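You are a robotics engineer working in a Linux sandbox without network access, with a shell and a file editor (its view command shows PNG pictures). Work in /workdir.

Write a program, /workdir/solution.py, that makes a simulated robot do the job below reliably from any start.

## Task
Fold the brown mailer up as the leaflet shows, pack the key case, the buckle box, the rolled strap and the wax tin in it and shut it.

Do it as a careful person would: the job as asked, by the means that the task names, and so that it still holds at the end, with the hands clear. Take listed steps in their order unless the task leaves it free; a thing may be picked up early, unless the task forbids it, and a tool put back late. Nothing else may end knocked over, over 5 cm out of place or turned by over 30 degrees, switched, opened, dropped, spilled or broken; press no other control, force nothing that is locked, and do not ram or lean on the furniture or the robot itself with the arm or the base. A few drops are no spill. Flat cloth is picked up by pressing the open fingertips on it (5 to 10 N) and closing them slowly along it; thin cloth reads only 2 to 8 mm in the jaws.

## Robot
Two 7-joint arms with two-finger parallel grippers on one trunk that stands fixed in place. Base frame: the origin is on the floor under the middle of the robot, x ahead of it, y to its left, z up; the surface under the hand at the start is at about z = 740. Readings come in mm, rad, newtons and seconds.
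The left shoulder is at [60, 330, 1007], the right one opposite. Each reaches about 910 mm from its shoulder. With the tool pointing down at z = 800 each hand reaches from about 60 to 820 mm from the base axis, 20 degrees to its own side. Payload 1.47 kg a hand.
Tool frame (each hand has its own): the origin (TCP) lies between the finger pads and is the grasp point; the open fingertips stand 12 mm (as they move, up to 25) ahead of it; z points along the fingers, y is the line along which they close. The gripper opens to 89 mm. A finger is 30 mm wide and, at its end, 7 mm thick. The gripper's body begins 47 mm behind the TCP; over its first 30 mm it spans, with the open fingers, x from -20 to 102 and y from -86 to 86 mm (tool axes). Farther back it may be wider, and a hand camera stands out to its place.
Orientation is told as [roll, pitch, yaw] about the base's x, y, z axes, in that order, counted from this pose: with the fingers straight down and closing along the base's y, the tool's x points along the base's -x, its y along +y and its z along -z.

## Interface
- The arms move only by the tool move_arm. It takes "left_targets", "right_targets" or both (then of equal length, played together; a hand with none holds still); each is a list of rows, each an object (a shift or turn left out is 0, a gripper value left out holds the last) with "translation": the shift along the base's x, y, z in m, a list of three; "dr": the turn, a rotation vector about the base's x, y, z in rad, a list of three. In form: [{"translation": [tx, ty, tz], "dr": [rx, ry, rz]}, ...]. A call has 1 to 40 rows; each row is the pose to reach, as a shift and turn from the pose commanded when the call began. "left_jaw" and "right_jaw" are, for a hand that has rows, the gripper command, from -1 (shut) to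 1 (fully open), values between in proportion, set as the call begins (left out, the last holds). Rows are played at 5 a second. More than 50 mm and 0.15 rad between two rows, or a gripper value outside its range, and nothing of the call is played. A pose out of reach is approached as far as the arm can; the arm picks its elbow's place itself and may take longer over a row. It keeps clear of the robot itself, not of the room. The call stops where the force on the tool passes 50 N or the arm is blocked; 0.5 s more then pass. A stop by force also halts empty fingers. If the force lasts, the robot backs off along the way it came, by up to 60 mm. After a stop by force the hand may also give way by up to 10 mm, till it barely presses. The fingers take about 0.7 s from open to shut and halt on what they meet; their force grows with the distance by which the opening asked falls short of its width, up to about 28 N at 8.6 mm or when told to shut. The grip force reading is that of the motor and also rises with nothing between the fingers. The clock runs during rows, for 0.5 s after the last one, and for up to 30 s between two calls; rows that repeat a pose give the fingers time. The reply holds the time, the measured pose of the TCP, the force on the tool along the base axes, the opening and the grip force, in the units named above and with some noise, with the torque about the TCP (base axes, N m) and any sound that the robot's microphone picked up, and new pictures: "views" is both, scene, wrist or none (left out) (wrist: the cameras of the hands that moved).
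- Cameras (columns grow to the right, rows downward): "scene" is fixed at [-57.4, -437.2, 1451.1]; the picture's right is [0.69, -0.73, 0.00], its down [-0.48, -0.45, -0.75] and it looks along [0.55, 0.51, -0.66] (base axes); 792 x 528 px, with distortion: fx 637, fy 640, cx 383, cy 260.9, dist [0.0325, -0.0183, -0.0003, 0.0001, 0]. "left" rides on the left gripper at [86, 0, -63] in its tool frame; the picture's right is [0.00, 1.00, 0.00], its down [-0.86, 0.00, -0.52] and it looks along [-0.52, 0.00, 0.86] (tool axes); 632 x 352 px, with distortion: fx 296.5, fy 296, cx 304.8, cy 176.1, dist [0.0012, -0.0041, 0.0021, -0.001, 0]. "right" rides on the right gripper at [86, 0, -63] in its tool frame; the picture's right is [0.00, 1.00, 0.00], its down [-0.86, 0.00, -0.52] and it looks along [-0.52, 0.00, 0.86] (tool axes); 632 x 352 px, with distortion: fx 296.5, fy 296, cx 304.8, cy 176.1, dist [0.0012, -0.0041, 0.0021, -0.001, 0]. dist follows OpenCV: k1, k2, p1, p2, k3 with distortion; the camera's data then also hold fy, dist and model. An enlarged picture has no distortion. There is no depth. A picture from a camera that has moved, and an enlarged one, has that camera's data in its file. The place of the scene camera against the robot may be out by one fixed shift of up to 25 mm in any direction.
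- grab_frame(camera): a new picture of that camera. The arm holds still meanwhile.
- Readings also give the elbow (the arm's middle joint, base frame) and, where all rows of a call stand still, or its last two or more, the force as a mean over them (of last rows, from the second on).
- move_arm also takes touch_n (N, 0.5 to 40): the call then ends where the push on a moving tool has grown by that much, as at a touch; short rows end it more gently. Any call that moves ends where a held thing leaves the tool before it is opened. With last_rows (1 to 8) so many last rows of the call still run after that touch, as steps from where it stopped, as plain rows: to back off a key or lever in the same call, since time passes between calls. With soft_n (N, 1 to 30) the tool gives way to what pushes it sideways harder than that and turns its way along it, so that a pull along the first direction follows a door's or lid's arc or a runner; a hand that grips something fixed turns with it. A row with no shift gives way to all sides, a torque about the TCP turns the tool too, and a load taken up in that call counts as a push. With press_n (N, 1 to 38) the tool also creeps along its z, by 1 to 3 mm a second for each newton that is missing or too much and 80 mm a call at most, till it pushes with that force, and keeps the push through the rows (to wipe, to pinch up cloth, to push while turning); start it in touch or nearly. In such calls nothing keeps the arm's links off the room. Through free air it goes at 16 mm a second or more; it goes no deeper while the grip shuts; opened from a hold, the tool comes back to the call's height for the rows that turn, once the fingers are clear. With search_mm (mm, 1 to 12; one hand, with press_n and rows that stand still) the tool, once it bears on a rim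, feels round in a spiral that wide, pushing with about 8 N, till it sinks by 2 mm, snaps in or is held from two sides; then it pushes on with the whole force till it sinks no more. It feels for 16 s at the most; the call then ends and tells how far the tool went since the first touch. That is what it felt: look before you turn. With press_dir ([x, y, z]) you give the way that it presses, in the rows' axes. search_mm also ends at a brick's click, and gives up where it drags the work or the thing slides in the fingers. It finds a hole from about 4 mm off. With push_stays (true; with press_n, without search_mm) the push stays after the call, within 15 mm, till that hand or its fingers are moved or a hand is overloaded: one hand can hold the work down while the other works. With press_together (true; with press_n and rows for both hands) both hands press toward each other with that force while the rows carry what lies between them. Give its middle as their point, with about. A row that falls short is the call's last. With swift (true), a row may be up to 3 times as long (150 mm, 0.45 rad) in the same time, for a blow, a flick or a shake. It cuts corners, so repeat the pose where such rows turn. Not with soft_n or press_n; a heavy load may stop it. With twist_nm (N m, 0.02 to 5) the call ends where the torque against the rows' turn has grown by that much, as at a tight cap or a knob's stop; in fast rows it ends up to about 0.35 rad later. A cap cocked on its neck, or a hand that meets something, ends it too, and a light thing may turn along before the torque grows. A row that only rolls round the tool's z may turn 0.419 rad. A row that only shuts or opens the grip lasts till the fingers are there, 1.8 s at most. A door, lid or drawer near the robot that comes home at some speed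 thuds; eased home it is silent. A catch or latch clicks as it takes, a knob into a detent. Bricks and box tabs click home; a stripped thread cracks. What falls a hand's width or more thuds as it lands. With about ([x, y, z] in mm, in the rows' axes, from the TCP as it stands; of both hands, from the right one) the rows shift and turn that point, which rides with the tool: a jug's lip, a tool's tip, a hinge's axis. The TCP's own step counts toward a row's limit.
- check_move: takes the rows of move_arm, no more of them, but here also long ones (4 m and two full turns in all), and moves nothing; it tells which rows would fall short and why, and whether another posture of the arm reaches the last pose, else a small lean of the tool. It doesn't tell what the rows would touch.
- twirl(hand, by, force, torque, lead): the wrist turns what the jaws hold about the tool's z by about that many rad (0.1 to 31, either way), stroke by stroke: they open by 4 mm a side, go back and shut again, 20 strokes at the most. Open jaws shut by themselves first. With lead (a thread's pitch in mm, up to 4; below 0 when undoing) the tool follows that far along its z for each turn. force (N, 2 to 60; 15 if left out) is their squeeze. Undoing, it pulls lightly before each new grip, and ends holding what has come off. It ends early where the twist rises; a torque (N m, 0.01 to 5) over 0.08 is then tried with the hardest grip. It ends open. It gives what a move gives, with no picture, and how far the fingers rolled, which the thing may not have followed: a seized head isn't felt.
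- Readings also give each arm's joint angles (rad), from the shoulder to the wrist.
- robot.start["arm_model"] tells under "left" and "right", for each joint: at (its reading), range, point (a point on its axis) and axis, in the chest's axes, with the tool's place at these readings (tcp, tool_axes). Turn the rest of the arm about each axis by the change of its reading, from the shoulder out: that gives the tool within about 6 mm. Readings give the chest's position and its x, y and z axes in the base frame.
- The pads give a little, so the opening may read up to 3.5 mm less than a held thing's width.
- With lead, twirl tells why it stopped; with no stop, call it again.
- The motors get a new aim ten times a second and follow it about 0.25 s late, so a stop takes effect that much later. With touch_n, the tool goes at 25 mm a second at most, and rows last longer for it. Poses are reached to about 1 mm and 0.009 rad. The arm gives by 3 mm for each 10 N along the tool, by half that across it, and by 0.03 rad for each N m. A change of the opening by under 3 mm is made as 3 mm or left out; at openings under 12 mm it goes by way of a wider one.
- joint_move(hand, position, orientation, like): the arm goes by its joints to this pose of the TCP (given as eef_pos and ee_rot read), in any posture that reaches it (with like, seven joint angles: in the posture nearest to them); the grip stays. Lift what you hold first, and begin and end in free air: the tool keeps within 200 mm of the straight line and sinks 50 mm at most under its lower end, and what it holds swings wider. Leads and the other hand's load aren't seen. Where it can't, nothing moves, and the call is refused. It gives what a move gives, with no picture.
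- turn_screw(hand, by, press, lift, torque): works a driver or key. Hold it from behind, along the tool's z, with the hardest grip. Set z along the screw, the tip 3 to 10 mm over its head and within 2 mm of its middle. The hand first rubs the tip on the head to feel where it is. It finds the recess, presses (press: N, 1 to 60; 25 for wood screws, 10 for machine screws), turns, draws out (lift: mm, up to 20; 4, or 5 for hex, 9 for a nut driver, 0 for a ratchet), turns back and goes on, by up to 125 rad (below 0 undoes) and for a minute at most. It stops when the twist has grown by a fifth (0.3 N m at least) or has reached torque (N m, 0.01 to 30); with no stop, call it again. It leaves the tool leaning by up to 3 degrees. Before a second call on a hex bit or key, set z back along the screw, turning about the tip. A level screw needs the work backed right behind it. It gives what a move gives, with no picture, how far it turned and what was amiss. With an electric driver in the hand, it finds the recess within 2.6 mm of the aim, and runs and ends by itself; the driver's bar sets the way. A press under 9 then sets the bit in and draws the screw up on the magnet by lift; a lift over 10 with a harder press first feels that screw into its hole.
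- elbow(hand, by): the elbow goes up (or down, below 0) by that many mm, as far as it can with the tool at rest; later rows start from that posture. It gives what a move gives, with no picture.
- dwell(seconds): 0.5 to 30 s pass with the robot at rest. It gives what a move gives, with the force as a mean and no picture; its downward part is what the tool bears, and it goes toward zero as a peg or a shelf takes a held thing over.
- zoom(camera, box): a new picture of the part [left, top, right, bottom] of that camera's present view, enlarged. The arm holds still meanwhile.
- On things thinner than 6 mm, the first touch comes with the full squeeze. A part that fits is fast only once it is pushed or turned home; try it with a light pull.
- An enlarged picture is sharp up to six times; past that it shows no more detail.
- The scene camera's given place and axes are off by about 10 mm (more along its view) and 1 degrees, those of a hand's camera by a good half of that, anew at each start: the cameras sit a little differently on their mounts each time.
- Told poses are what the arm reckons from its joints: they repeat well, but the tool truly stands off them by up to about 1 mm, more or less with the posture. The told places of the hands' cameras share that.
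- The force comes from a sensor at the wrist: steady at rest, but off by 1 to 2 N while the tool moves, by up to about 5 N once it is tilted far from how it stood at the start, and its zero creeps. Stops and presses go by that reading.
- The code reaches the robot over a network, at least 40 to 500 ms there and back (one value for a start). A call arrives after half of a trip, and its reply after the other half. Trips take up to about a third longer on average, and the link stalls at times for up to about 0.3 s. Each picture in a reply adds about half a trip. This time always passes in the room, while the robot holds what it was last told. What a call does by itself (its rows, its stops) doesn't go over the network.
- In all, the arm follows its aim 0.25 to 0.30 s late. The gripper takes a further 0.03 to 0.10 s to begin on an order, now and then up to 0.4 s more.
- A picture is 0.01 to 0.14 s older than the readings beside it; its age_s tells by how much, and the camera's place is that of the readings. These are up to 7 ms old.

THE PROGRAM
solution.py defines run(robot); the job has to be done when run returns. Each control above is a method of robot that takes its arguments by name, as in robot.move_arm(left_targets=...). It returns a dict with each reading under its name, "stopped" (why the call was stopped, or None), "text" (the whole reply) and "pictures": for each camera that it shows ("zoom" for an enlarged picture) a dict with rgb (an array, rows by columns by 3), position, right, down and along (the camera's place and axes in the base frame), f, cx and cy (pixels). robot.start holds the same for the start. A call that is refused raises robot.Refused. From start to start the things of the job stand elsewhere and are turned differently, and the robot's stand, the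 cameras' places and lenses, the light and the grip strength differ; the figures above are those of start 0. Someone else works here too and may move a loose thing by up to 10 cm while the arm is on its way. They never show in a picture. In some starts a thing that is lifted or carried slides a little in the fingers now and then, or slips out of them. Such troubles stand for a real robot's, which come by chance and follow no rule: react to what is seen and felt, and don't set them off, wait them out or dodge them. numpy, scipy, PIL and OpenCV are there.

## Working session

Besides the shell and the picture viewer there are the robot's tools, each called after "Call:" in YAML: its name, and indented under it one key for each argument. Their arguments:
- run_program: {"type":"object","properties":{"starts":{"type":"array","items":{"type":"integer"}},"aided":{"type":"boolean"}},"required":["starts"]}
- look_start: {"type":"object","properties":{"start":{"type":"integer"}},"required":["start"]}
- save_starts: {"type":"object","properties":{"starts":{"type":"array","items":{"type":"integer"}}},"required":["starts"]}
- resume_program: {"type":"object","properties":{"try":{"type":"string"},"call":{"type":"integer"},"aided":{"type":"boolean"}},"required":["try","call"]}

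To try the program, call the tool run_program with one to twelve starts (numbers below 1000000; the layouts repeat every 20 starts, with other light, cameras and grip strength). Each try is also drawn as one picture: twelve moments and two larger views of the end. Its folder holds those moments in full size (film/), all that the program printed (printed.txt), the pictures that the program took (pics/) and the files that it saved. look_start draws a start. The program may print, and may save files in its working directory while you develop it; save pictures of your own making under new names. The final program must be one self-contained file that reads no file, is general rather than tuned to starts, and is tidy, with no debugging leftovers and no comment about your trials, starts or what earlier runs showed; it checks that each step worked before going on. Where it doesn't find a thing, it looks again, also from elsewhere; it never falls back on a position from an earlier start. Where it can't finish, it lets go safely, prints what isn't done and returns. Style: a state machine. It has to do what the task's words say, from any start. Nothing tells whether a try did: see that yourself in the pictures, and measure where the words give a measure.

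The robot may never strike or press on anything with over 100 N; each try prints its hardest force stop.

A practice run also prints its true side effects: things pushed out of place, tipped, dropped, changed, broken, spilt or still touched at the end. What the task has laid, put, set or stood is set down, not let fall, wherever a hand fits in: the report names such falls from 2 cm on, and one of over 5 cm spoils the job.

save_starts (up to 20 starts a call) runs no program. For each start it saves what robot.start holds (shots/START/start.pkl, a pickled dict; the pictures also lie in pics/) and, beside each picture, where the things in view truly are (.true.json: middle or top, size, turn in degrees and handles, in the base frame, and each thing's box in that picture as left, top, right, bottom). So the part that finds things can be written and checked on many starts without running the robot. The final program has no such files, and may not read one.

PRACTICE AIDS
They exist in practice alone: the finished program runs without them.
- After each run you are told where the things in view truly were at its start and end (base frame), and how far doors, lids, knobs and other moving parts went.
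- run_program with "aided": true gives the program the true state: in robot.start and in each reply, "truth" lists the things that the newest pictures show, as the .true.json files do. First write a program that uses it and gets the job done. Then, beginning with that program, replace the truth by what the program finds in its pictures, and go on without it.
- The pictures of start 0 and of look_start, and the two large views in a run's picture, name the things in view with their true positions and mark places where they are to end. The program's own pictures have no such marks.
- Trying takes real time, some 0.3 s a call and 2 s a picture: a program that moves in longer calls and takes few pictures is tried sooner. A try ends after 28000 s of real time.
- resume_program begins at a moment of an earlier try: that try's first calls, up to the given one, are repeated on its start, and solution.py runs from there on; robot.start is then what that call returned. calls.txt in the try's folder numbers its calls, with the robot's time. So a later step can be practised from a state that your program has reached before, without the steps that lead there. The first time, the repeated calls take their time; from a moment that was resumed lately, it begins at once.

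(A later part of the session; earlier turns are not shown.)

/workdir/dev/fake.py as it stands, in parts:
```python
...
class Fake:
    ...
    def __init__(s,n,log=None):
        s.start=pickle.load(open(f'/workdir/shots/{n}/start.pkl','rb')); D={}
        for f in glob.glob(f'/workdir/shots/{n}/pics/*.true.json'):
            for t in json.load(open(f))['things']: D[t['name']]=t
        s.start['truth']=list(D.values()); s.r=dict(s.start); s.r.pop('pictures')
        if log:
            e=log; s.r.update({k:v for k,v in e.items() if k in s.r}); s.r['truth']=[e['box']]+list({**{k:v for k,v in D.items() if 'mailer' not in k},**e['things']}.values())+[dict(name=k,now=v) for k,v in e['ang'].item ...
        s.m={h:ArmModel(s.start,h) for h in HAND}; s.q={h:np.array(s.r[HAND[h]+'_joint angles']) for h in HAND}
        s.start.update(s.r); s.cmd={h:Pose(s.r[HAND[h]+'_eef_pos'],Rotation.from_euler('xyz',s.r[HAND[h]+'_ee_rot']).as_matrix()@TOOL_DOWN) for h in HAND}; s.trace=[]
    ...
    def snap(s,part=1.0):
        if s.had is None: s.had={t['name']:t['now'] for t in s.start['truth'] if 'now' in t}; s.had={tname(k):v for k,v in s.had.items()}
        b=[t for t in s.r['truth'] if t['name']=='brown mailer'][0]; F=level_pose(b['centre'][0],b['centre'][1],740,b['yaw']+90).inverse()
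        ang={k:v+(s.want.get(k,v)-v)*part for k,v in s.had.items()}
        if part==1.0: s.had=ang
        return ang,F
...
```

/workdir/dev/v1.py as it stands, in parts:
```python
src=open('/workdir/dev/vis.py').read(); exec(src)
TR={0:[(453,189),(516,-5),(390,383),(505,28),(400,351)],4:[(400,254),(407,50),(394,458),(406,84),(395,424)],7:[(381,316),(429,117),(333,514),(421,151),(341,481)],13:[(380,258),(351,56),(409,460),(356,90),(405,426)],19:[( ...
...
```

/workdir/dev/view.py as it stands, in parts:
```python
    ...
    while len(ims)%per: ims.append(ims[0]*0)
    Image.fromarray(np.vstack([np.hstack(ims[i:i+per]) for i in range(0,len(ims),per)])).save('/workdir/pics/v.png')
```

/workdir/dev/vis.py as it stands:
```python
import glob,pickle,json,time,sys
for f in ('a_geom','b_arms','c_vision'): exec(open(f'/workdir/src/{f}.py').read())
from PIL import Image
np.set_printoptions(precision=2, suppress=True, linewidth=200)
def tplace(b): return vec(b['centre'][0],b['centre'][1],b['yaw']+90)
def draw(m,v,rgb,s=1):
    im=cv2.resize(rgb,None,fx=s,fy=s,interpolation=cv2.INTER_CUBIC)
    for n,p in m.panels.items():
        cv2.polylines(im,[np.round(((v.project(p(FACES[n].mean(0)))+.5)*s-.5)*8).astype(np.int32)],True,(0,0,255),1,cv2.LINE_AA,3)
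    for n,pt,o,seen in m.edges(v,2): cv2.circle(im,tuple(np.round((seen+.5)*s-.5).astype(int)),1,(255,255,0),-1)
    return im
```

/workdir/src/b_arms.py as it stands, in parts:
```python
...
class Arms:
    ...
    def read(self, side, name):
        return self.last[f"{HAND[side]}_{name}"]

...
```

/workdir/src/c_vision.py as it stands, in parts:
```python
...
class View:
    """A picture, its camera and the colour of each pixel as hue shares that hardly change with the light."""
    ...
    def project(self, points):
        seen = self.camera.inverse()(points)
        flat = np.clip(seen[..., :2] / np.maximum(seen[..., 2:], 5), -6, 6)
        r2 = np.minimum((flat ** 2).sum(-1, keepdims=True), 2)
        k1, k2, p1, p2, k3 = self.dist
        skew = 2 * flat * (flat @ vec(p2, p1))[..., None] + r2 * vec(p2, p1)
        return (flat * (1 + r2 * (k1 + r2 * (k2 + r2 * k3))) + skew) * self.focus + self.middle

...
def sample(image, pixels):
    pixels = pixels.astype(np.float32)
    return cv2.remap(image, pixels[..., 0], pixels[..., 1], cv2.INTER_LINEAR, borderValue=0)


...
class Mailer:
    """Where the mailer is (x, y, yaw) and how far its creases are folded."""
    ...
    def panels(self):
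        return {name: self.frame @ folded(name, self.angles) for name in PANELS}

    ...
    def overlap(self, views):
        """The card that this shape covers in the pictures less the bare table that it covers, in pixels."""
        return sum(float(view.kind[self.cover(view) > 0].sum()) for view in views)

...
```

```bash
cd /workdir; for r in 030 031 032 033 034 035 036 037 038; do echo "== $r"; wc -l runs/${r}_start11/printed.txt; tail -3 runs/${r}_start11/solution.py | cut -c1-200; done; cat runs/038_start11/printed.txt | cut -c1-150
```

```text
== 030
19 runs/030_start11/printed.txt
    front_wall(robot,A,robot.frame())
    ears(robot,A,robot.frame(),LEFT)
    ears(robot,A,robot.frame(),RIGHT)
== 031
14 runs/031_start11/printed.txt
    front_wall(robot,A,robot.frame())
    ears(robot,A,robot.frame(),LEFT)
    ears(robot,A,robot.frame(),RIGHT)
== 032
31 runs/032_start11/printed.txt
    front_wall(robot,A,robot.frame())
    ears(robot,A,robot.frame(),LEFT)
    ears(robot,A,robot.frame(),RIGHT)
== 033
15 runs/033_start11/printed.txt
    A.move({RIGHT:[F@front_pad(0,70)+Z*2,F@front_pad(0,68)-Z*1.5,push(0,13,2)]},step=4,hold=2); sh(0)
    for a,n in ((1,13),(3,13),(6,13),(10,13),(15,13),(20,12),(20,10),(20,8),(20,6),(20,5),(20,4),(20,3),(20,2)):
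        A.move({RIGHT:[push(a,n)]},step=2,hold=2); sh((a,n))
== 034
22 runs/034_start11/printed.txt
    ears(robot,A,robot.frame(),LEFT)
    ears(robot,A,robot.frame(),RIGHT)
    side_wall(robot,A,robot.frame(),RIGHT)
== 035
69 runs/035_start11/printed.txt
    ears(robot,A,robot.frame(),LEFT)
    ears(robot,A,robot.frame(),RIGHT)
    side_wall(robot,A,robot.frame(),RIGHT)
== 036
43 runs/036_start11/printed.txt
    ears(robot,A,robot.frame(),LEFT)
    ears(robot,A,robot.frame(),RIGHT)
    side_wall(robot,A,robot.frame(),RIGHT)
== 037
11 runs/037_start11/printed.txt
        A.move({s:[F@tip(-1,b) for b in sweep(g,g0,10)]},hold=1)
        b=robot.ang['left front ear']; A.dwell(5)
        print(T,a,b,robot.ang['left front ear'])
== 038
70 runs/038_start11/printed.txt
    ears(robot,A,robot.frame(),RIGHT)
    side_wall(robot,A,robot.frame(),LEFT,True)
    side_wall(robot,A,robot.frame(),RIGHT,False)
0 t16  L[-0 -0 0]w0 R[-0 0 0]w0 (427,232,0) 18/0 
6 t30 BW L[-1 -0 -0]w60 R[-3 -1 21]w0 (427,232,-0) 18/0 
7 t31 BW L[-0 -0 -0]w60 R[-2 0 27]w0 (427,232,-0) 18/0 
9 t35 BW L[8 3 -0]w62 R[-2 -0 28]w0 (427,232,-0) 18/0 
extra -1.3
10 t43 BW L[5 2 4]w62 R[-2 -0 28]w0 (426,232,-0) 18/0 back=41 LW=4 lid=15
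grip 7.3 lift 1.8
12 t50 BW L[-0 -0 0]w60 R[-2 -0 28]w0 (426,232,-0) 18/0 back=11 LW=1 lid=-1
13 t58 BW L[0 -0 0]w60 R[-2 -0 28]w0 (426,232,-0) 18/0 back=102 LW=5 lid=8
15 t62 BW L[-1 0 -0]w60 R[-2 1 27]w0 (426,232,-0) 18/0 back=49 LW=1 lid=1
16 t67 BW L[-0 -0 -0]w60 R[-0 0 -0]w0 (426,232,-0) 18/0 
18 t70 BW L[-0 -0 -0]w60 R[-3 -1 21]w0 (426,232,0) 18/0 
19 t72 BW L[-1 -0 -0]w60 R[-1 0 29]w0 (426,232,0) 18/0 
20 t79 BW L[1 -1 1]w60 R[-1 0 29]w0 (426,232,0) 18/0 LW=8 lid=10
22 t88 BW L[-0 -1 -1]w60 R[-1 0 29]w0 (426,232,0) 18/0 back=76 LW=2 lid=1
23 t90 BW L[-0 -0 -0]w60 R[-0 0 0]w0 (426,232,-0) 18/0 
29 t105 FW L[2 -0 22]w0 R[-0 0 0]w60 (426,232,-0) 18/0 
30 t106 FW L[4 -0 32]w0 R[-0 -0 0]w60 (426,232,-0) 18/0 
32 t110 FW L[5 -0 31]w0 R[-12 -1 -0]w63 (426,232,-0) 18/0 
extra 1.5
33 t116 FW L[5 -0 31]w0 R[-10 1 4]w62 (426,232,-0) 18/0 front=45
grip 9.5 lift 4.5
34 t119 FW L[5 -0 31]w0 R[-10 1 4]w62 (426,232,-0) 18/0 
35 t122 FW L[5 -0 32]w0 R[-0 0 0]w60 (426,232,-0) 18/0 front=22
36 t124 FW L[-1 -0 -1]w0 R[-1 0 0]w60 (426,232,-0) 18/0 
38 t127 FW L[-1 0 22]w0 R[-0 0 0]w60 (426,232,-0) 18/0 
39 t128 FW L[0 1 30]w0 R[-0 0 0]w60 (426,232,-0) 18/0 
40 t137 FW L[10 2 29]w0 R[-18 -2 17]w65 (436,237,-0) 25/0 back=72 front=110
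41 t142 FW L[12 2 29]w0 R[-15 0 11]w64 (438,239,-0) 26/0 front=112
42 t146 FW L[10 2 31]w0 R[-0 0 0]w60 (438,239,-0) 26/0 
43 t147 FW L[-1 -1 -1]w0 R[-0 0 0]w60 (434,236,-0) 27/0 front=65
47 t156 ears L[-1 -0 -1]w0 R[-0 0 0]w0 (446,236,0) 26/0 back=69 front=58
49 t159 ears L[-1 -0 -0]w0 R[-2 -1 20]w0 (446,236,-0) 26/0 
50 t160 ears L[-0 -0 -0]w0 R[-1 0 27]w0 (446,236,-0) 26/0 
51 t167 ears L[-0 -0 0]w0 R[-1 0 27]w0 (446,236,-0) 26/0 LFE=143
53 t175 ears L[-1 -0 -1]w0 R[-1 0 27]w0 (446,236,-0) 26/0 LFE=83
54 t177 ears L[-0 14 6]w0 R[-1 -4 27]w0 (454,233,-0) 21/0 LBE=11
55 t184 ears L[-1 0 0]w0 R[-1 -5 28]w0 (454,233,-0) 21/0 LFE=109 back=76 front=62 LBE=6
57 t192 ears L[-0 -0 -0]w0 R[-1 -5 28]w0 (454,233,-0) 21/0 front=57
58 t195 ears L[-0 -0 -1]w0 R[-0 0 0]w0 (450,232,-0) 21/0 LFE=82
61 t201 ears L[-1 0 -0]w0 R[0 0 0]w0 (457,249,-0) 26/0 back=69 front=52
63 t203 ears L[-2 1 20]w0 R[-0 0 0]w0 (457,249,-0) 26/0 
64 t204 ears L[-2 0 25]w0 R[-0 0 0]w0 (457,249,-0) 26/0 
65 t212 ears L[-1 1 25]w0 R[0 -0 1]w0 (457,249,-0) 26/0 front=58 RFE=142
67 t219 ears L[-1 1 25]w0 R[-0 0 0]w0 (457,249,-0) 26/0 RFE=82
68 t221 ears L[-1 -0 25]w0 R[-1 -1 0]w0 (457,249,-0) 26/0 RBE=-3
69 t229 ears L[-1 0 25]w0 R[-0 -0 1]w0 (457,249,-0) 26/0 front=64 RFE=100
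71 t237 ears L[-1 0 25]w0 R[-0 0 0]w0 (457,249,-0) 26/0 front=62 RFE=82
72 t239 side L[-0 0 -1]w0 R[-0 0 0]w0 (456,249,-0) 26/0 
77 t249 side L[-0 -0 -1]w0 R[1 -0 25]w0 (456,249,-0) 26/0 
78 t251 side L[-0 0 -1]w0 R[0 0 0]w0 (456,249,-0) 26/0  STOP stopped in row 3 (right hand): the arm was blocked; the commanded pose is now the measure
79 t252 side L[-1 -0 -1]w0 R[-0 -0 2]w0 (456,249,-0) 26/0 
80 t254 side L[-1 0 -1]w0 R[-1 -0 2]w0 (457,250,-0) 25/0 
extra 6.0
grip 0.0 lift 0.2
Traceback (most recent call last):
  File "solution.py", line 494, in run
    side_wall(robot,A,robot.frame(),LEFT,True)
    ~~~~~~~~~^^^^^^^^^^^^^^^^^^^^^^^^^^^^^^^^^
  File "solution.py", line 459, in side_wall
    pry(robot,A,s,rim,lambda a:F.R@X,lambda a:F.R@vec(0,-s*sin(a),cos(a)),6,1.5,42,1.5)
    ~~~^^^^^^^^^^^^^^^^^^^^^^^^^^^^^^^^^^^^^^^^^^^^^^^^^^^^^^^^^^^^^^^^^^^^^^^^^^^^^^^^
  File "solution.py", line 367, in pry
    if f@inward(last)<1.5 and getattr(robot.r,'fake',0) is not True: raise Trouble('no lift')
                                                                     ^^^^^^^^^^^^^^^^^^^^^^^^
<run_path>.Trouble: no lift
```

```bash
cd /workdir; python3 - <<'E'
import pickle,glob
for r in ('030','039','040','041','042','043','044','045','046','047','048','049'):
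    L=pickle.load(open(f'runs/{r}_start11/log.pkl','rb'))
    tags=[]
    for e in L:
        if not tags or tags[-1][0]!=e['tag']: tags.append((e['tag'],round(e['t'])))
    print(r,tags,round(L[-1]['t']))
E
```

```text
030 [('', 0), ('drag', 3)] 16
039 [('', 90), ('FW', 92), ('shift', 146), ('ears', 155), ('side', 246)] 348
040 [('', 90), ('FW', 92), ('shift', 156), ('ears', 165), ('side', 264)] 287
041 [('', 90), ('FW', 92), ('shift', 165), ('ears', 174)] 256
042 [('', 90), ('FW', 92), ('shift', 174), ('ears', 184), ('side', 281)] 383
043 [('', 334), ('down', 336)] 363
044 [('', 334), ('down', 336), ('pry', 370)] 396
045 [('', 353)] 386
046 [('', 386), ('pry', 402), ('up', 442), ('down', 457)] 486
047 [('', 486), ('case', 490), ('box', 526), ('strap', 560), ('tin', 584)] 608
048 [('', 607), ('wings', 628)] 663
049 [('', 656), ('tuck', 686)] 696
```

```bash
cd /workdir; cat runs/042_start11/printed.txt | cut -c1-140 | head -90; echo; cat runs/046_start11/printed.txt | cut -c1-140
```

```text
0 t90  L[-0 -0 -0]w60 R[-0 0 0]w0 (426,232,-0) 18/0 back=76
6 t102 FW L[1 0 25]w0 R[-0 0 0]w60 (426,232,-0) 18/0 
7 t104 FW L[5 1 30]w0 R[-0 0 0]w60 (426,232,-0) 18/0 
9 t108 FW L[5 1 30]w0 R[-12 -0 -0]w62 (426,232,-0) 18/0 
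miss 1.5 [10.8  3.9  0.5]
10 t110 FW L[5 1 29]w0 R[-13 -0 -0]w63 (426,232,-0) 18/0 
miss 0.3 [11.9  4.4  0.3]
11 t111 FW L[5 1 29]w0 R[-13 -1 -1]w63 (426,232,-0) 18/0 front=4
 a 3 grip 12.6 lift 1.5 extra 2.0
12 t113 FW L[5 1 29]w0 R[-13 -1 -1]w63 (427,232,-0) 18/0 front=8
 a 7 grip 12.3 lift 2.5 extra 2.4
13 t115 FW L[5 1 29]w0 R[-13 -0 -1]w63 (427,232,-0) 18/0 front=14
 a 13 grip 12.4 lift 4.2 extra 3.1
14 t118 FW L[5 1 29]w0 R[-13 -1 0]w63 (427,232,-0) 18/0 front=22
 a 22 grip 11.9 lift 4.9 extra 3.7
15 t120 FW L[5 1 29]w0 R[-12 0 2]w63 (427,232,-0) 18/0 front=32
 a 33 grip 10.4 lift 5.1 extra 4.4
16 t123 FW L[6 1 29]w0 R[-12 -0 5]w63 (428,232,-0) 18/0 front=45
 a 48 grip 11.1 lift 5.4 extra 5.7
17 t126 FW L[6 1 29]w0 R[-11 0 5]w63 (428,232,-0) 19/0 
18 t129 FW L[5 1 30]w0 R[-0 0 0]w60 (428,232,-0) 19/0 front=22
19 t131 FW L[-0 -0 -1]w0 R[-0 0 0]w60 (427,232,-0) 19/0 
21 t134 FW L[-2 -0 25]w0 R[-0 0 0]w60 (427,232,0) 19/0 
22 t135 FW L[2 0 29]w0 R[-1 -0 0]w60 (427,232,0) 19/0 
23 t142 FW L[2 -2 29]w0 R[-5 0 -1]w61 (433,232,2) 21/1 front=108
24 t145 FW L[2 -2 30]w0 R[-0 0 0]w60 (433,232,0) 21/0 front=56
26 t156 FW L[3 -1 28]w0 R[-15 -6 18]w0 (434,232,-0) 21/0 RFE=-18 front=146 LFE=-18
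27 t164 FW L[3 -1 28]w0 R[-9 -3 13]w0 (434,233,-0) 21/0 RFE=-44 front=152 LFE=-44
28 t169 FW L[2 -1 29]w0 R[-0 0 0]w0 (434,233,0) 21/0 RFE=-20 front=90 LFE=-20
29 t171 FW L[-1 -0 -0]w0 R[-0 -0 0]w0 (432,232,0) 22/0 
31 t176 shift L[-1 -0 -0]w0 R[-0 0 0]w3 (431,232,0) 22/0 front=88
32 t178 shift L[-0 -0 -0]w0 R[-1 -0 2]w3 (465,214,0) 18/0 back=71
33 t179 shift L[-1 -0 -0]w0 R[-0 0 0]w30 (465,214,-0) 18/0 
40 t193 ears L[-1 -0 -1]w0 R[-2 -0 21]w0 (465,214,-0) 18/0 
41 t194 ears L[-1 -0 -1]w0 R[-0 0 25]w0 (465,214,-0) 18/0 
42 t196 ears L[-1 -0 -1]w0 R[-1 -0 26]w0 (465,214,-0) 18/0 
43 t204 ears L[-0 0 -0]w0 R[-0 0 25]w0 (465,214,-0) 18/0 LFE=140
45 t213 ears L[-0 -0 -0]w0 R[-0 0 25]w0 (465,214,-0) 18/0 LFE=81
48 t223 ears L[-1 0 -0]w0 R[-0 0 25]w0 (465,214,-0) 18/0 LBE=140
50 t231 ears L[-1 -0 -0]w0 R[-0 -0 25]w0 (465,214,-0) 18/0 LBE=81
51 t234 ears L[-0 -0 -0]w0 R[-0 0 0]w0 (463,213,-0) 18/0 
56 t242 ears L[-2 1 21]w0 R[-0 0 0]w0 (463,212,-0) 18/0 
57 t243 ears L[-1 1 25]w0 R[-0 0 -0]w0 (463,212,-0) 18/0 
58 t244 ears L[-1 0 25]w0 R[-0 -0 0]w0 (463,212,-0) 18/0 
59 t252 ears L[-1 1 25]w0 R[0 -1 0]w0 (463,212,-0) 18/0 RFE=138
61 t260 ears L[-1 1 25]w0 R[-0 0 0]w0 (463,212,-0) 18/0 RFE=80
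62 t262 ears L[-2 1 25]w0 R[-0 0 0]w0 (463,212,-0) 18/0 
63 t263 ears L[-1 1 25]w0 R[-0 -0 0]w0 (463,212,-0) 18/0 
64 t271 ears L[-1 1 25]w0 R[-1 -0 0]w0 (463,212,-0) 18/0 RBE=141 back=72
65 t275 ears L[-1 1 25]w0 R[-1 -0 0]w0 (463,212,-0) 18/0 
66 t279 ears L[-2 1 25]w0 R[-0 0 -0]w0 (463,212,-0) 18/0 RBE=81
67 t281 side L[-1 -0 -1]w0 R[-0 0 -0]w0 (462,212,-0) 18/0 
72 t293 side L[-1 0 -0]w0 R[-2 -2 18]w0 (462,212,-0) 18/0 
73 t294 side L[-1 0 -0]w0 R[2 1 22]w0 (462,212,-0) 18/0 
74 t296 side L[-0 0 -0]w0 R[2 1 22]w0 (462,212,-0) 18/0 
75 t298 side L[-6 0 -1]w0 R[2 1 22]w0 (462,212,-0) 18/0 
miss 0.4 [5.1 1.6 0.4]
76 t300 side L[-7 0 -1]w0 R[2 1 22]w0 (462,212,-0) 18/0 LO=4
 a 3 grip 6.1 lift 0.5 extra 0.0
77 t302 side L[-6 -1 -1]w0 R[2 1 22]w0 (462,212,-0) 18/0 LO=7
 a 7 grip 5.6 lift 0.9 extra -0.3
78 t304 side L[-6 0 -1]w0 R[3 1 22]w0 (462,212,-0) 18/0 LT=2 LO=13
 a 13 grip 5.5 lift 1.1 extra -0.1
79 t306 side L[-6 -0 -2]w0 R[3 1 22]w0 (462,212,-0) 18/0 LO=21
 a 22 grip 5.1 lift 1.5 extra 0.2
80 t309 side L[-6 1 -1]w0 R[3 1 22]w0 (462,212,-0) 18/0 LO=32
 a 33 grip 5.9 lift 0.7 extra 0.8
81 t311 side L[-5 1 -1]w0 R[3 1 22]w0 (462,212,-0) 18/0 LO=41
 a 42 grip 4.7 lift 0.9 extra 0.3
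83 t316 side L[-1 -0 -1]w0 R[3 1 22]w0 (462,212,-0) 18/0 LT=1 LO=20
84 t319 side L[-0 -0 -0]w0 R[-0 -0 -0]w0 (460,211,-0) 18/0 
86 t322 side L[-1 -0 -0]w0 R[-2 -1 20]w0 (460,211,-0) 18/0 
87 t323 side L[-1 -0 -0]w0 R[-0 -0 25]w0 (460,211,-0) 18/0 
88 t328 side L[-0 0 -0]w0 R[-1 -0 25]w0 (460,211,-0) 18/0 LBE=86 LI=6 LT=7 front=84 LO=81 LFE=88
90 t334 side L[-1 0 3]w60 R[-0 -0 25]w0 (460,211,-0) 18/0 LBE=98 LI=36 LT=44 LO=91 LFE=96
91 t338 side L[-1 -0 2]w60 R[-0 0 0]w0 (461,210,-0) 18/0 LFE=90
92 t342 side L[0 -0 1]w60 R[-1 0 13]w0 (464,211,-0) 20/0 RBE=79 LW=-3 LBE=90 back=92 LT=46
93 t344 side L[1 -0 2]w54 R[-1 0 13]w0 (464,211,-0) 20/0 LI=53 LT=56
94 t345 side L[0 -2 1]w46 R[-1 0 13]w0 (464,211,-0) 20/0 LI=71 LT=59
95 t347 side L[-0 -1 1]w38 R[-2 -0 13]w0 (464,211,-0) 20/0 LI=88
96 t348 side L[1 -2 0]w31 R[-2 -0 13]w0 (464,211,-0) 19/0 LI=101
97 t350 side L[-0 -2 1]w22 R[-2 -0 13]w0 (464,211,-0) 19/0 LI=115
98 t352 side L[1 -3 -0]w9 R[-2 -0 13]w0 (464,212,-0) 19/0 LI=120
99 t353 side L[-1 -1 -0]w24 R[-1 0 13]w0 (465,212,0) 19/0 LI=114 LT=57
100 t355 side L[-1 -0 -1]w25 R[-0 0 -0]w0 (443,217,46) 15/23 RO=2 RBE=71 LI=110 back=82 LT=48
102 t358 side L[-1 0 -1]w9 R[-0 0 -0]w0 (400,384,102) 18/20 RO=0 LI=121 LT=58
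103 t361 side L[-1 -0 -1]w9 R[-0 0 -0]w0 (400,383,104) 18/19 
104 t363 side L[-0 0 -1]w9 R[0 0 0]w0 (443,489,98) 105/46 
105 t367 side L[-4 2 15]w9 R[0 0 0]w0 (546,217,0) 105/0 lid=-14
106 t368 side L[1 11 38]w9 R[0 0 0]w0 (546,217,-0) 105/0 

0 t386  L[-1 -0 -1]w36 R[0 -1 3]w0 (463,210,-0) 18/0 LT=74 LI=106 LO=90 front=87 back=84 RFE=78 RBE=79
    [87.3, 83.6, 89.7, 74.2, 104.9] 30.4 0.0
    [87.3, 83.6, 89.7, 74.6, 104.5] 30.4 0.0
5 t393  L[-2 0 15]w0 R[0 0 2]w0 (463,210,-0) 18/0 LT=80 LI=99 back=86 heard: click, click
6 t394  L[-1 -1 20]w0 R[0 0 2]w0 (463,210,-0) 18/0 LT=87 LI=93 back=88
    [88.0, 87.6, 89.7, 87.0, 93.4] 0.0 19.0
    [88.0, 87.6, 89.7, 87.1, 93.3] 0.0 19.0
8 t398  L[-1 -0 -1]w0 R[-1 0 3]w0 (462,210,-0) 18/0 
    [88.0, 87.6, 89.5, 87.1, 92.2] 0.0 18.5
9 t400  L[-1 -0 -1]w0 R[-0 0 -0]w0 (462,210,-0) 18/0 
    [88.0, 87.6, 89.5, 87.1, 92.2] 0.0 18.5
15 t414 pry L[-1 1 27]w0 R[-0 0 0]w0 (462,210,-0) 18/0 
16 t414 pry L[1 -1 30]w0 R[-0 0 0]w0 (462,210,-0) 18/0 
18 t418 pry L[1 -1 31]w0 R[-3 -0 -0]w0 (462,210,-0) 18/0 
miss 2.3 [3.1 1.5 0.5]
19 t420 pry L[1 -1 30]w0 R[-6 0 -0]w0 (462,210,-0) 18/0 
miss -0.6 [6.1 2.  0.4]
20 t422 pry L[1 -1 30]w0 R[-6 0 -1]w0 (462,210,-0) 18/0 RO=4
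 a 3 grip 6.2 lift 1.0 extra 3.1
21 t424 pry L[2 -1 30]w0 R[-6 -0 -1]w0 (462,210,-0) 18/0 RO=8
 a 7 grip 6.5 lift 1.3 extra 2.7
22 t426 pry L[2 -1 30]w0 R[-5 0 -1]w0 (462,210,-0) 18/0 RO=13 RT=3
 a 13 grip 4.7 lift 1.5 extra 1.9
23 t428 pry L[2 -1 30]w0 R[-5 -0 -1]w0 (462,210,-0) 18/0 RO=21
 a 22 grip 5.3 lift 1.7 extra 3.1
24 t430 pry L[2 -1 30]w0 R[-5 -0 -2]w0 (462,211,-0) 18/0 RO=30 RT=6 RI=5
 a 33 grip 5.2 lift 2.0 extra 3.5
25 t432 pry L[2 -1 30]w0 R[-5 -0 -2]w0 (462,211,-0) 18/0 RFE=82 RBE=82 RO=39
 a 42 grip 5.1 lift 1.5 extra 3.7
27 t438 pry L[2 -1 30]w0 R[0 0 0]w0 (462,211,-0) 18/0 RFE=80 RO=16 RT=0 RI=1
28 t440 pry L[-1 -1 -0]w0 R[-0 0 -0]w0 (459,211,-0) 18/0 
30 t443 up L[-2 0 22]w0 R[-0 0 0]w0 (459,211,-0) 18/0 
31 t444 up L[-1 -0 24]w0 R[-0 0 0]w0 (459,211,-0) 18/0 
32 t449 up L[-1 -0 24]w0 R[0 -1 0]w0 (459,211,-0) 18/0 RFE=89 RBE=89 RO=81 RT=7 RI=6
33 t450 up L[-1 -0 24]w0 R[-1 -1 0]w60 (459,211,-0) 18/0 RO=83 RT=5 RI=5
34 t455 up L[-1 -0 24]w0 R[-0 -1 2]w60 (459,211,-0) 18/0 RO=90 RT=66 RI=12
35 t457 down L[-1 -0 24]w0 R[0 0 2]w54 (459,211,-0) 18/0 RT=91
36 t458 down L[-1 -0 24]w0 R[1 0 3]w46 (459,211,-0) 18/0 RT=99 RI=23
37 t460 down L[-1 -0 24]w0 R[0 1 3]w40 (459,211,-0) 18/0 RI=42
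38 t462 down L[-1 -0 24]w0 R[-1 2 2]w34 (459,211,-0) 18/0 RI=53
    [88.1, 87.8, 89.8, 98.9, 52.9] 34.4 1.5
39 t463 down L[-1 -0 24]w0 R[0 2 2]w26 (459,211,-0) 18/0 RI=61
    [88.1, 87.8, 89.7, 98.8, 61.0] 26.0 0.7
40 t466 down L[-1 -0 24]w0 R[1 2 1]w16 (459,211,-0) 18/0 RT=74 RI=97
    [88.1, 87.8, 89.4, 74.4, 97.1] 16.1 24.7
41 t468 down L[-1 -0 24]w0 R[1 -2 -1]w10 (459,211,0) 18/0 RT=71 RI=109
    [87.6, 87.4, 90.0, 71.0, 109.1] 9.6 25.0
42 t471 down L[-1 -0 23]w0 R[-4 -3 6]w10 (459,211,-0) 18/0 
    [87.6, 87.5, 90.1, 71.2, 109.0] 9.6 25.2
43 t472 down L[-1 -0 24]w0 R[-0 0 -0]w30 (459,211,-0) 18/0 RT=77 RI=102
    [87.7, 87.5, 89.7, 76.9, 102.3] 30.4 0.0
    [87.8, 87.5, 89.7, 77.5, 101.7] 30.4 0.1
47 t478 down L[-1 0 24]w0 R[-1 0 15]w0 (459,211,-0) 18/0 front=89 back=89 RT=83 RI=97 heard: click, click
48 t479 down L[-0 -1 22]w0 R[1 1 21]w0 (459,211,-0) 18/0 RT=88 RI=92
    [89.4, 89.4, 90.0, 88.3, 91.5] 0.0 19.1
    [89.4, 89.4, 90.0, 88.6, 91.5] 0.0 19.1
50 t484 down L[-1 0 24]w0 R[-0 0 -0]w0 (459,211,-0) 18/0 
    [89.4, 89.4, 89.6, 88.6, 90.7] 0.0 18.7
51 t486 down L[-1 -1 -1]w0 R[-0 0 -0]w0 (458,211,-0) 18/0 
    [89.4, 89.4, 89.6, 88.6, 90.7] 0.0 18.7
```

```bash
cd /workdir; cat runs/045_start11/printed.txt | cut -c1-140; echo;  cat runs/047_start11/printed.txt | cut -c1-150; echo; cat runs/048_start11/printed.txt | cut -c1-150; echo; cat runs/049_start11/printed.txt | cut -c1-150 | head -12; tail -8 runs/042_start11/solution.py
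```

```text
0 t353  L[0 -2 1]w46 R[-1 0 4]w0 (462,210,-0) 18/0 LFE=89 LT=85 LI=42 LO=86 RBE=80 RFE=78 LBE=89 front=87 back=91
1 t356  L[-1 -1 1]w46 R[-0 0 0]w0 (461,211,-0) 18/0 LT=87 LI=39 back=86
    [87.3, 86.3, 86.8, 87.1, 39.4] 45.6 0.5 [-31.4  88.9  40.7]
2 t357  L[-2 -1 2]w46 R[-0 0 0]w0 (461,211,-0) 18/0 
3 t359  L[-1 -1 1]w46 R[-2 -1 20]w0 (461,211,-0) 18/0 
4 t360  L[-0 -1 1]w46 R[-0 1 26]w0 (461,211,-0) 18/0 
    [87.3, 86.2, 86.8, 87.5, 38.5] 45.9 0.6 [-31.4  88.9  40.9]
5 t362  L[-1 4 5]w40 R[-0 1 26]w0 (461,211,-0) 18/0 LT=94 LI=43 LO=90 LBE=93
    [87.3, 85.5, 90.4, 93.8, 42.7] 39.7 3.1 [-30.1  86.4  33.4]
6 t363  L[-1 5 5]w33 R[-0 0 26]w0 (461,211,-0) 18/0 LT=96 LI=52
    [87.3, 85.8, 90.4, 96.0, 52.1] 32.9 3.1 [-30.1  89.4  29.4]
7 t366  L[-0 1 2]w28 R[-0 0 26]w0 (461,211,-0) 18/0 LT=98 LI=59 LBE=90 STOP stopped in row 7 (left hand): the held thing left the tool; the 
    [87.3, 85.8, 89.8, 97.7, 59.1] 27.6 1.6 [-30.   92.3  24.8]
8 t368  L[-2 -1 2]w24 R[0 -0 2]w0 (462,210,-0) 18/0 LT=96 LI=66
    [87.3, 85.5, 89.3, 95.6, 65.9] 23.6 8.4 [-29.3  93.7  25.2]
9 t370  L[-0 -2 0]w22 R[-0 1 2]w0 (462,210,0) 18/0 LT=90 LI=74
    [87.3, 85.0, 89.0, 89.7, 74.5] 21.7 18.5 [-29.   95.   25.6]
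10 t372  L[-0 -2 -0]w19 R[-1 1 3]w0 (462,211,0) 17/0 LT=81 LI=87
    [87.3, 84.0, 89.0, 81.1, 87.0] 18.9 18.3 [-28.6  97.2  27.1]
11 t374  L[-1 -0 -4]w10 R[-1 0 5]w0 (461,210,2) 18/1 LT=70 LI=110
    [87.3, 83.4, 90.0, 69.8, 110.3] 9.6 24.6 [-29.9 100.4  31.5]
12 t376  L[-0 -2 -6]w10 R[-1 1 6]w0 (461,212,4) 18/2 
    [87.3, 83.4, 90.0, 69.1, 110.9] 9.6 24.8 [-30.3 100.9  35.2]
13 t380  L[-0 -2 -6]w10 R[-1 1 6]w0 (461,212,4) 18/2 
    [87.3, 83.4, 90.0, 69.1, 110.9] 9.6 24.5 [-30.3 100.9  35.2]
14 t382  L[-3 2 4]w9 R[1 -1 3]w0 (463,209,-0) 18/0 LT=71 LI=109 RO=1
    [87.3, 83.5, 90.0, 70.8, 109.3] 9.3 24.1 [-29.   99.7  26.9]
15 t384  L[-1 -0 -1]w16 R[0 -1 3]w0 (463,210,-0) 18/0 LI=107
    [87.3, 83.6, 89.8, 72.3, 106.7] 16.4 0.1 [-29.2  99.7  26.9]
    [87.3, 83.6, 89.8, 73.5, 105.6] 36.3 0.1 [-29.2  99.7  26.9]

0 t486  L[-1 -1 -1]w0 R[-0 0 -0]w0 (458,211,-0) 18/0 LT=87 LI=92 LO=90 LFE=90 LBE=90 front=89 RFE=90 back=89 RI=91
1 t488  L[-1 -1 -1]w0 R[-0 0 -0]w0 (458,211,-0) 18/0 RT=89 RO=90 RBE=90
weight [0.1 0.1 0.3] 49.9 24.7
8 t507 case L[-1 -0 -1]w0 R[-0 0 0]w50 (458,211,-0) 18/0  STOP stopped in row 9 (right hand): the force on the tool changed by as much as was asked; t
down [0.1 0.8 0.3] [-0.1  0.2  0.2]
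13 t520 case L[-1 -0 -1]w0 R[-0 0 -0]w16 (458,210,-0) 18/0 
key case [ 16.6 -59.   12. ] -180.0
weight [0.2 0.  0. ] 40.0 24.7
21 t541 box L[-1 -1 -1]w0 R[-0 -0 0]w40 (458,210,-0) 18/0  STOP stopped in row 9 (right hand): the force on the tool changed by as much as was asked; 
down [0.2 0.1 0.3] [-0.2 -0.3  0.1]
buckle box [-19.8  62.1  13. ] -180.0
weight [0.1 0.1 0.3] 52.1 24.8
33 t572 strap L[-1 -1 -1]w0 R[0 -2 7]w52 (458,210,-0) 18/0 
34 t574 strap L[-1 -1 -1]w0 R[-0 -0 -0]w52 (458,210,-0) 18/0  STOP stopped in row 8 (right hand): the force on the tool changed by as much as was aske
down [ 1.2 -0.6  8.6] [-0.2 -0.1 -0.4]
rolled strap [21.7 21.4 13. ] -192.0
weight [0.1 0.1 0.3] 44.0 25.0
43 t599 tin L[-1 -0 -0]w0 R[0 0 0]w44 (458,210,-0) 18/0  STOP stopped in row 9 (right hand): the force on the tool changed by as much as was asked; th
down [-1.  -0.   0.4] [0.  0.1 0. ]
wax tin [-25.7   5.2  12. ] -180.0
key case [ 17.5 -59.3  12. ] -179.0
buckle box [-20.1  64.4  13. ] -179.0
rolled strap [21.7 21.4 13. ] -192.0
wax tin [-25.7   5.2  12. ] -180.0

0 t607  L[-1 -1 -1]w0 R[-0 -0 -0]w49 (455,209,-0) 19/0 back=89 front=89 RT=89 LT=87 RI=91 LI=92
1 t610  L[-1 -1 -1]w0 R[-0 -0 -0]w48 (455,209,-0) 19/0 RFE=90 RO=90 LO=90
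2 t614  L[-1 -0 -0]w0 R[-0 -0 -0]w26 (455,209,-0) 19/0 LFE=90
3 t616  L[-1 -0 -0]w0 R[-0 -0 -0]w3 (455,209,0) 19/0 
4 t619  L[-1 -0 -0]w0 R[-0 -1 -0]w3 (500,150,0) 22/0 
5 t620  L[-1 -0 -0]w0 R[-0 -0 -0]w16 (500,150,-0) 22/0 
10 t634 wings L[-1 -1 -0]w3 R[-0 -0 -0]w3 (500,150,0) 22/0 
11 t637 wings L[-1 2 -0]w3 R[-0 -2 0]w3 (501,150,0) 22/0 RW=50 LW=50
12 t640 wings L[-1 1 -1]w3 R[-0 -2 -0]w3 (501,150,-0) 22/0 RW=100 LW=100
13 t642 wings L[-1 1 -0]w12 R[-0 -2 -0]w3 (501,150,-0) 22/0 LW=94
14 t643 wings L[-1 1 -1]w12 R[0 -1 -0]w3 (501,151,0) 21/0 
15 t645 wings L[-1 1 -1]w3 R[-0 -1 0]w3 (501,152,0) 21/0 LW=100
16 t646 wings L[-1 1 -1]w3 R[0 -1 0]w12 (501,152,0) 21/0 RW=93
17 t647 wings L[-1 1 -1]w3 R[-0 -1 -1]w12 (503,152,0) 22/0 
18 t649 wings L[-1 0 -1]w3 R[-0 -1 -0]w3 (503,151,0) 22/0 RW=100
19 t651 wings L[-0 -0 2]w3 R[0 -1 -0]w3 (504,151,0) 22/0 lid=18
20 t654 wings L[-0 -1 2]w3 R[-0 0 -0]w3 (503,151,0) 22/0 lid=32
21 t656 wings L[-1 -1 2]w3 R[-0 0 0]w3 (503,151,-0) 22/0 lid=42
22 t658 wings L[-2 0 0]w3 R[-0 -1 -0]w3 (504,151,0) 22/0 RW=90 LW=89
23 t659 wings L[-1 0 -0]w14 R[-0 -1 -0]w14 (503,151,-0) 22/0 lid=29 RW=84 LW=84
24 t663 wings L[-1 -1 -1]w14 R[-0 -0 -0]w14 (477,142,-0) 22/0 lid=18 back=91 RW=48 LW=47

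0 t656  L[-1 -1 2]w3 R[-0 0 0]w3 (503,151,-0) 22/0 LW=100 RW=100 LT=87 RT=88 LI=92 RI=91 LO=90 RO=90 lid=42 front=90
1 t657  L[-1 -1 0]w3 R[-0 -0 -0]w3 (503,151,0) 22/0 LW=90 RW=91
2 t659  L[-1 -0 -1]w14 R[-0 -0 0]w3 (503,151,0) 22/0 LW=88
3 t662  L[-1 -0 -1]w14 R[-0 -0 0]w3 (503,151,0) 22/0 back=91
5 t669  L[0 -1 1]w0 R[-1 0 -0]w3 (503,151,-0) 22/0 
6 t670  L[-0 -1 1]w0 R[-0 -0 -0]w14 (503,151,-0) 22/0 RW=88
7 t674  L[-1 -1 0]w0 R[-0 -0 -0]w14 (499,150,-0) 23/0 lid=40
8 t680  L[0 -1 2]w0 R[-0 -0 -0]w14 (485,147,-0) 24/0 LW=89 RW=89 lid=84
9 t685  L[-1 -0 -1]w0 R[-0 -0 -0]w14 (485,147,-0) 24/0 lid=67
12 t689 tuck L[3 0 14]w0 R[-0 0 0]w14 (485,147,-0) 24/0 
13 t691 tuck L[-1 -1 -1]w0 R[-0 -0 0]w14 (474,142,-0) 24/0 lid=62 STOP stopped in row 3 (left hand): the force on the tool passed its limit at 50 N (t
14 t695 tuck L[-1 -0 -1]w0 R[-0 -0 -0]w0 (474,142,-0) 24/0  right hand SHORT: row 18 (row 18: the arm would meet the other arm; short by 16.0 mm and 0
def run(robot):
    robot=Spy(robot); A=Arms(robot); F=robot.frame()
    front_wall(robot,A,robot.frame())
    G=level_pose(465,215,740,18); shift(robot,A,robot.frame(),G)
    ears(robot,A,robot.frame(G),LEFT)
    ears(robot,A,robot.frame(),RIGHT)
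    side_wall(robot,A,robot.frame(),LEFT,True)
    side_wall(robot,A,robot.frame(),RIGHT,False)
```

```bash
cd /workdir; cat > dev/lay.py <<'E'
exec(open('/workdir/dev/vis.py').read())
ims=[]
for n in range(20):
    st=pickle.load(open(f'shots/{n}/start.pkl','rb')); p=st['pictures']['scene']; v=View('scene',p)
    D={}
    for f in glob.glob(f'shots/{n}/pics/*.true.json'):
        for t in json.load(open(f))['things']: D[t['name']]=t
    s=3.6; xs=np.arange(1000,120,-s); ys=np.arange(620,-480,-s)
    P=np.stack([*np.meshgrid(xs,ys,indexing='ij'),np.full((len(xs),len(ys)),740.)],-1)
    im=sample(p['rgb'],v.project(P)).copy()
    def px(q): return np.round(np.stack([(620-q[...,1])/s,(1000-q[...,0])/s],-1)).astype(np.int32)
    m=Mailer((440,215,18),{})
    for k,T in m.panels.items(): cv2.polylines(im,[px(T(FACES[k][0]))],True,(0,0,255),1)
    b=D['brown mailer']; cv2.putText(im,f"{n}: {b['centre'][0]:.0f},{b['centre'][1]:.0f},{b['yaw']+90:.0f}",(3,14),0,.45,(255,255,0),1)
    ims.append(im)
    if n<2: print([ (k,t.get('centre'),t.get('size')) for k,t in D.items() if 'mailer' not in k])
Image.fromarray(np.vstack([np.hstack(ims[i:i+5]) for i in range(0,20,5)])).save('pics/v.png')
E
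python3 dev/lay.py
```

```text
[('key case', [448.0, -215.0, 758.0], [75.0, 50.0, 19.0]), ('buckle box', [373.0, -268.0, 759.0], [60.0, 40.0, 20.0]), ('rolled strap', [430.0, -346.0, 759.0], [52.0, 52.0, 20.0]), ('wax tin', [508.0, -297.0, 758.0], [44.0, 44.0, 18.0]), ('spares board', [432.0, -280.0, 744.0], [180.0, 190.0, 9.0])]
[('key case', [620.0, -257.0, 758.0], [75.0, 50.0, 19.0]), ('buckle box', [653.0, -171.0, 759.0], [60.0, 40.0, 20.0]), ('rolled strap', [562.0, -138.0, 759.0], [52.0, 52.0, 20.0]), ('wax tin', [525.0, -223.0, 758.0], [44.0, 44.0, 18.0]), ('spares board', [597.0, -193.0, 744.0], [180.0, 190.0, 9.0]), ('lining', [529.0, -506.0, 755.0], None)]
```

View /workdir/pics/v.png

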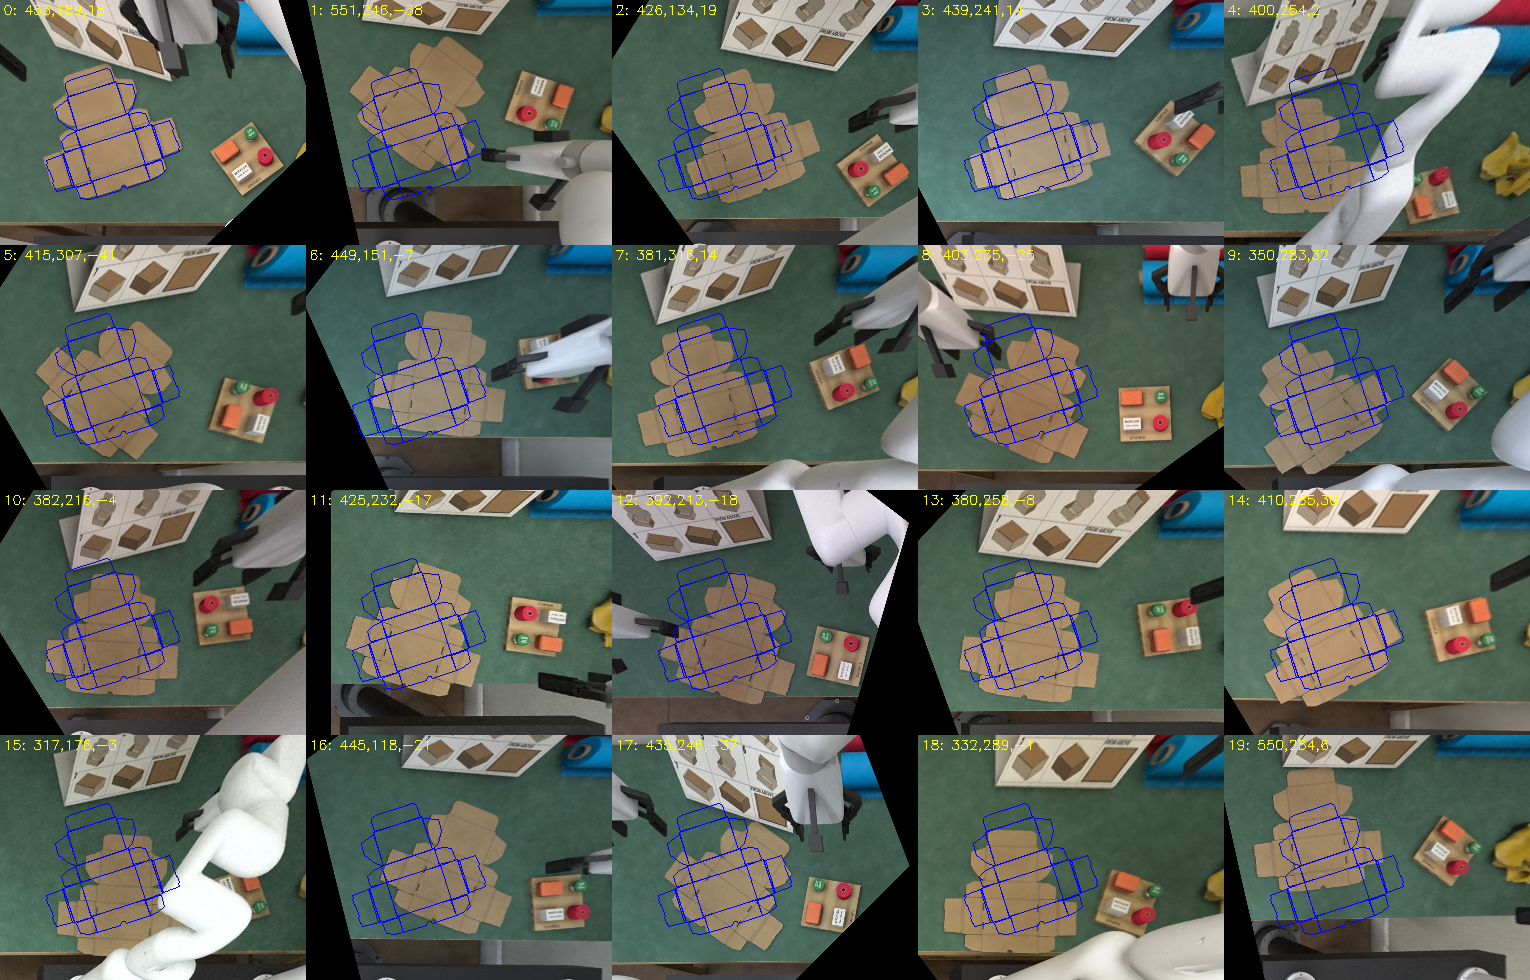

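```bash
cd /workdir; ls runs/047_start11/pics | head -30; python3 - <<'E'
from PIL import Image
import glob,numpy as np
fs=sorted(glob.glob('runs/047_start11/pics/*right.png'))[-2:]+[f'shots/{n}/pics/000_right.png' for n in (0,6,12,16)]
ims=[np.array(Image.open(f).convert('RGB')) for f in fs]
Image.fromarray(np.vstack([np.hstack(ims[i:i+2]) for i in (0,2,4)])).save('pics/v.png')
E
```

```text
246_left.json
246_left.png
246_right.json
246_right.png
246_scene.json
246_scene.png
261_right.json
261_right.png
275_right.json
275_right.png
285_right.json
285_right.png
295_right.json
295_right.png
296_right.json
296_right.png
296_scene.json
296_scene.png
```

View /workdir/pics/v.png

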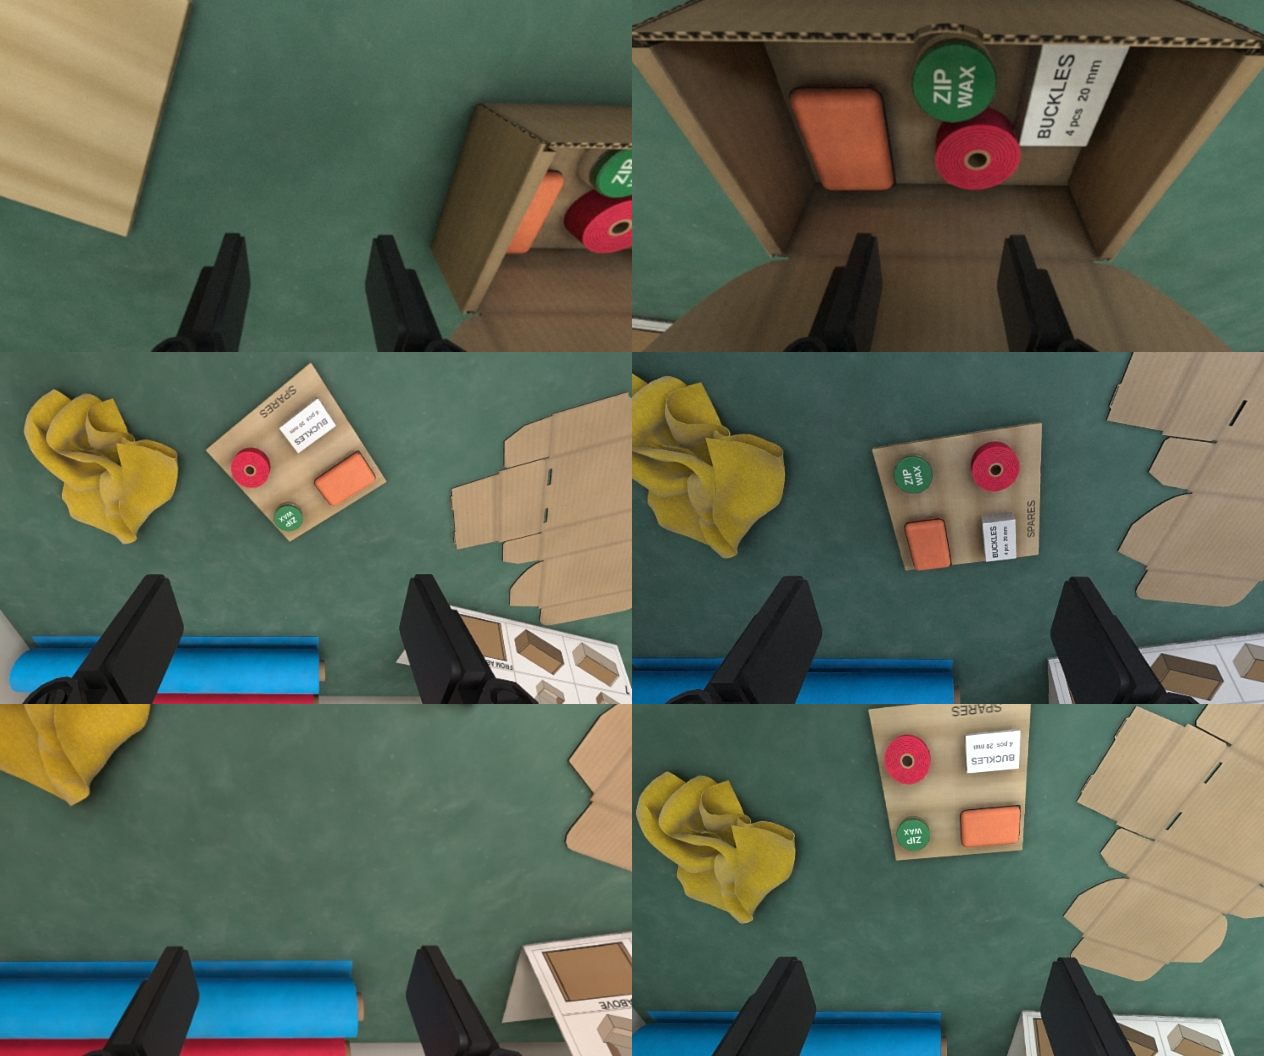

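```bash
cd /workdir; cat > dev/v4.py <<'E'
exec(open('/workdir/dev/vis.py').read())
S={}
for n in range(20):
    st=pickle.load(open(f'shots/{n}/start.pkl','rb'))
    for cam in ('right','scene'):
        v=View(cam,st['pictures'][cam]); T=json.load(open(f'shots/{n}/pics/000_{cam}.true.json'))['things']
        tab=(v.kind<0); S.setdefault('table',[]).append([np.percentile(v.red[tab],5),np.median(v.red[tab]),np.percentile(v.red[tab],95),np.percentile(v.yellow[tab],5),np.median(v.yellow[tab]),np.percentile(v.yellow[tab],95),np.median(v.light[tab])])
        for t in T:
            if t['name'] in('key case','buckle box','rolled strap','wax tin') and cam=='right':
                b=[k for k in t if 'box' in k][0]; l,u,r,d=map(int,t[b]); 
                if u<3 or d>340 or l<3: continue
                w,h=r-l,d-u; sl=(slice(u+h//4,d-h//4),slice(l+w//4,r-w//4)); R,Yl,L=v.red[sl],v.yellow[sl],v.light[sl]
                S.setdefault(t['name'],[]).append([*np.percentile(R,[10,50,90]),*np.percentile(Yl,[10,50,90]),np.median(L)])
for k,a in S.items():
    a=np.array(a); print(k,len(a)); print('  min',a.min(0)); print('  med',np.median(a,0)); print('  max',a.max(0))
v=View('right',dict(json.load(open('runs/047_start11/pics/296_right.json')),rgb=np.array(Image.open('runs/047_start11/pics/296_right.png').convert('RGB'))))
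for n,(x,y) in dict(case=(210,130),tin=(295,85),strap=(320,170),buckle=(470,60),floor=(275,150),wall=(120,130),back=(320,220)).items(): print(n,v.red[y,x].round(1),v.yellow[y,x].round(1),v.light[y,x].round())
E
python3 dev/v4.py
```

```text
Traceback (most recent call last):
  File "/workdir/dev/v4.py", line 10, in <module>
    b=[k for k in t if 'box' in k][0]; l,u,r,d=map(int,t[b]);
      ~~~~~~~~~~~~~~~~~~~~~~~~~~~~^^^
IndexError: list index out of range
```

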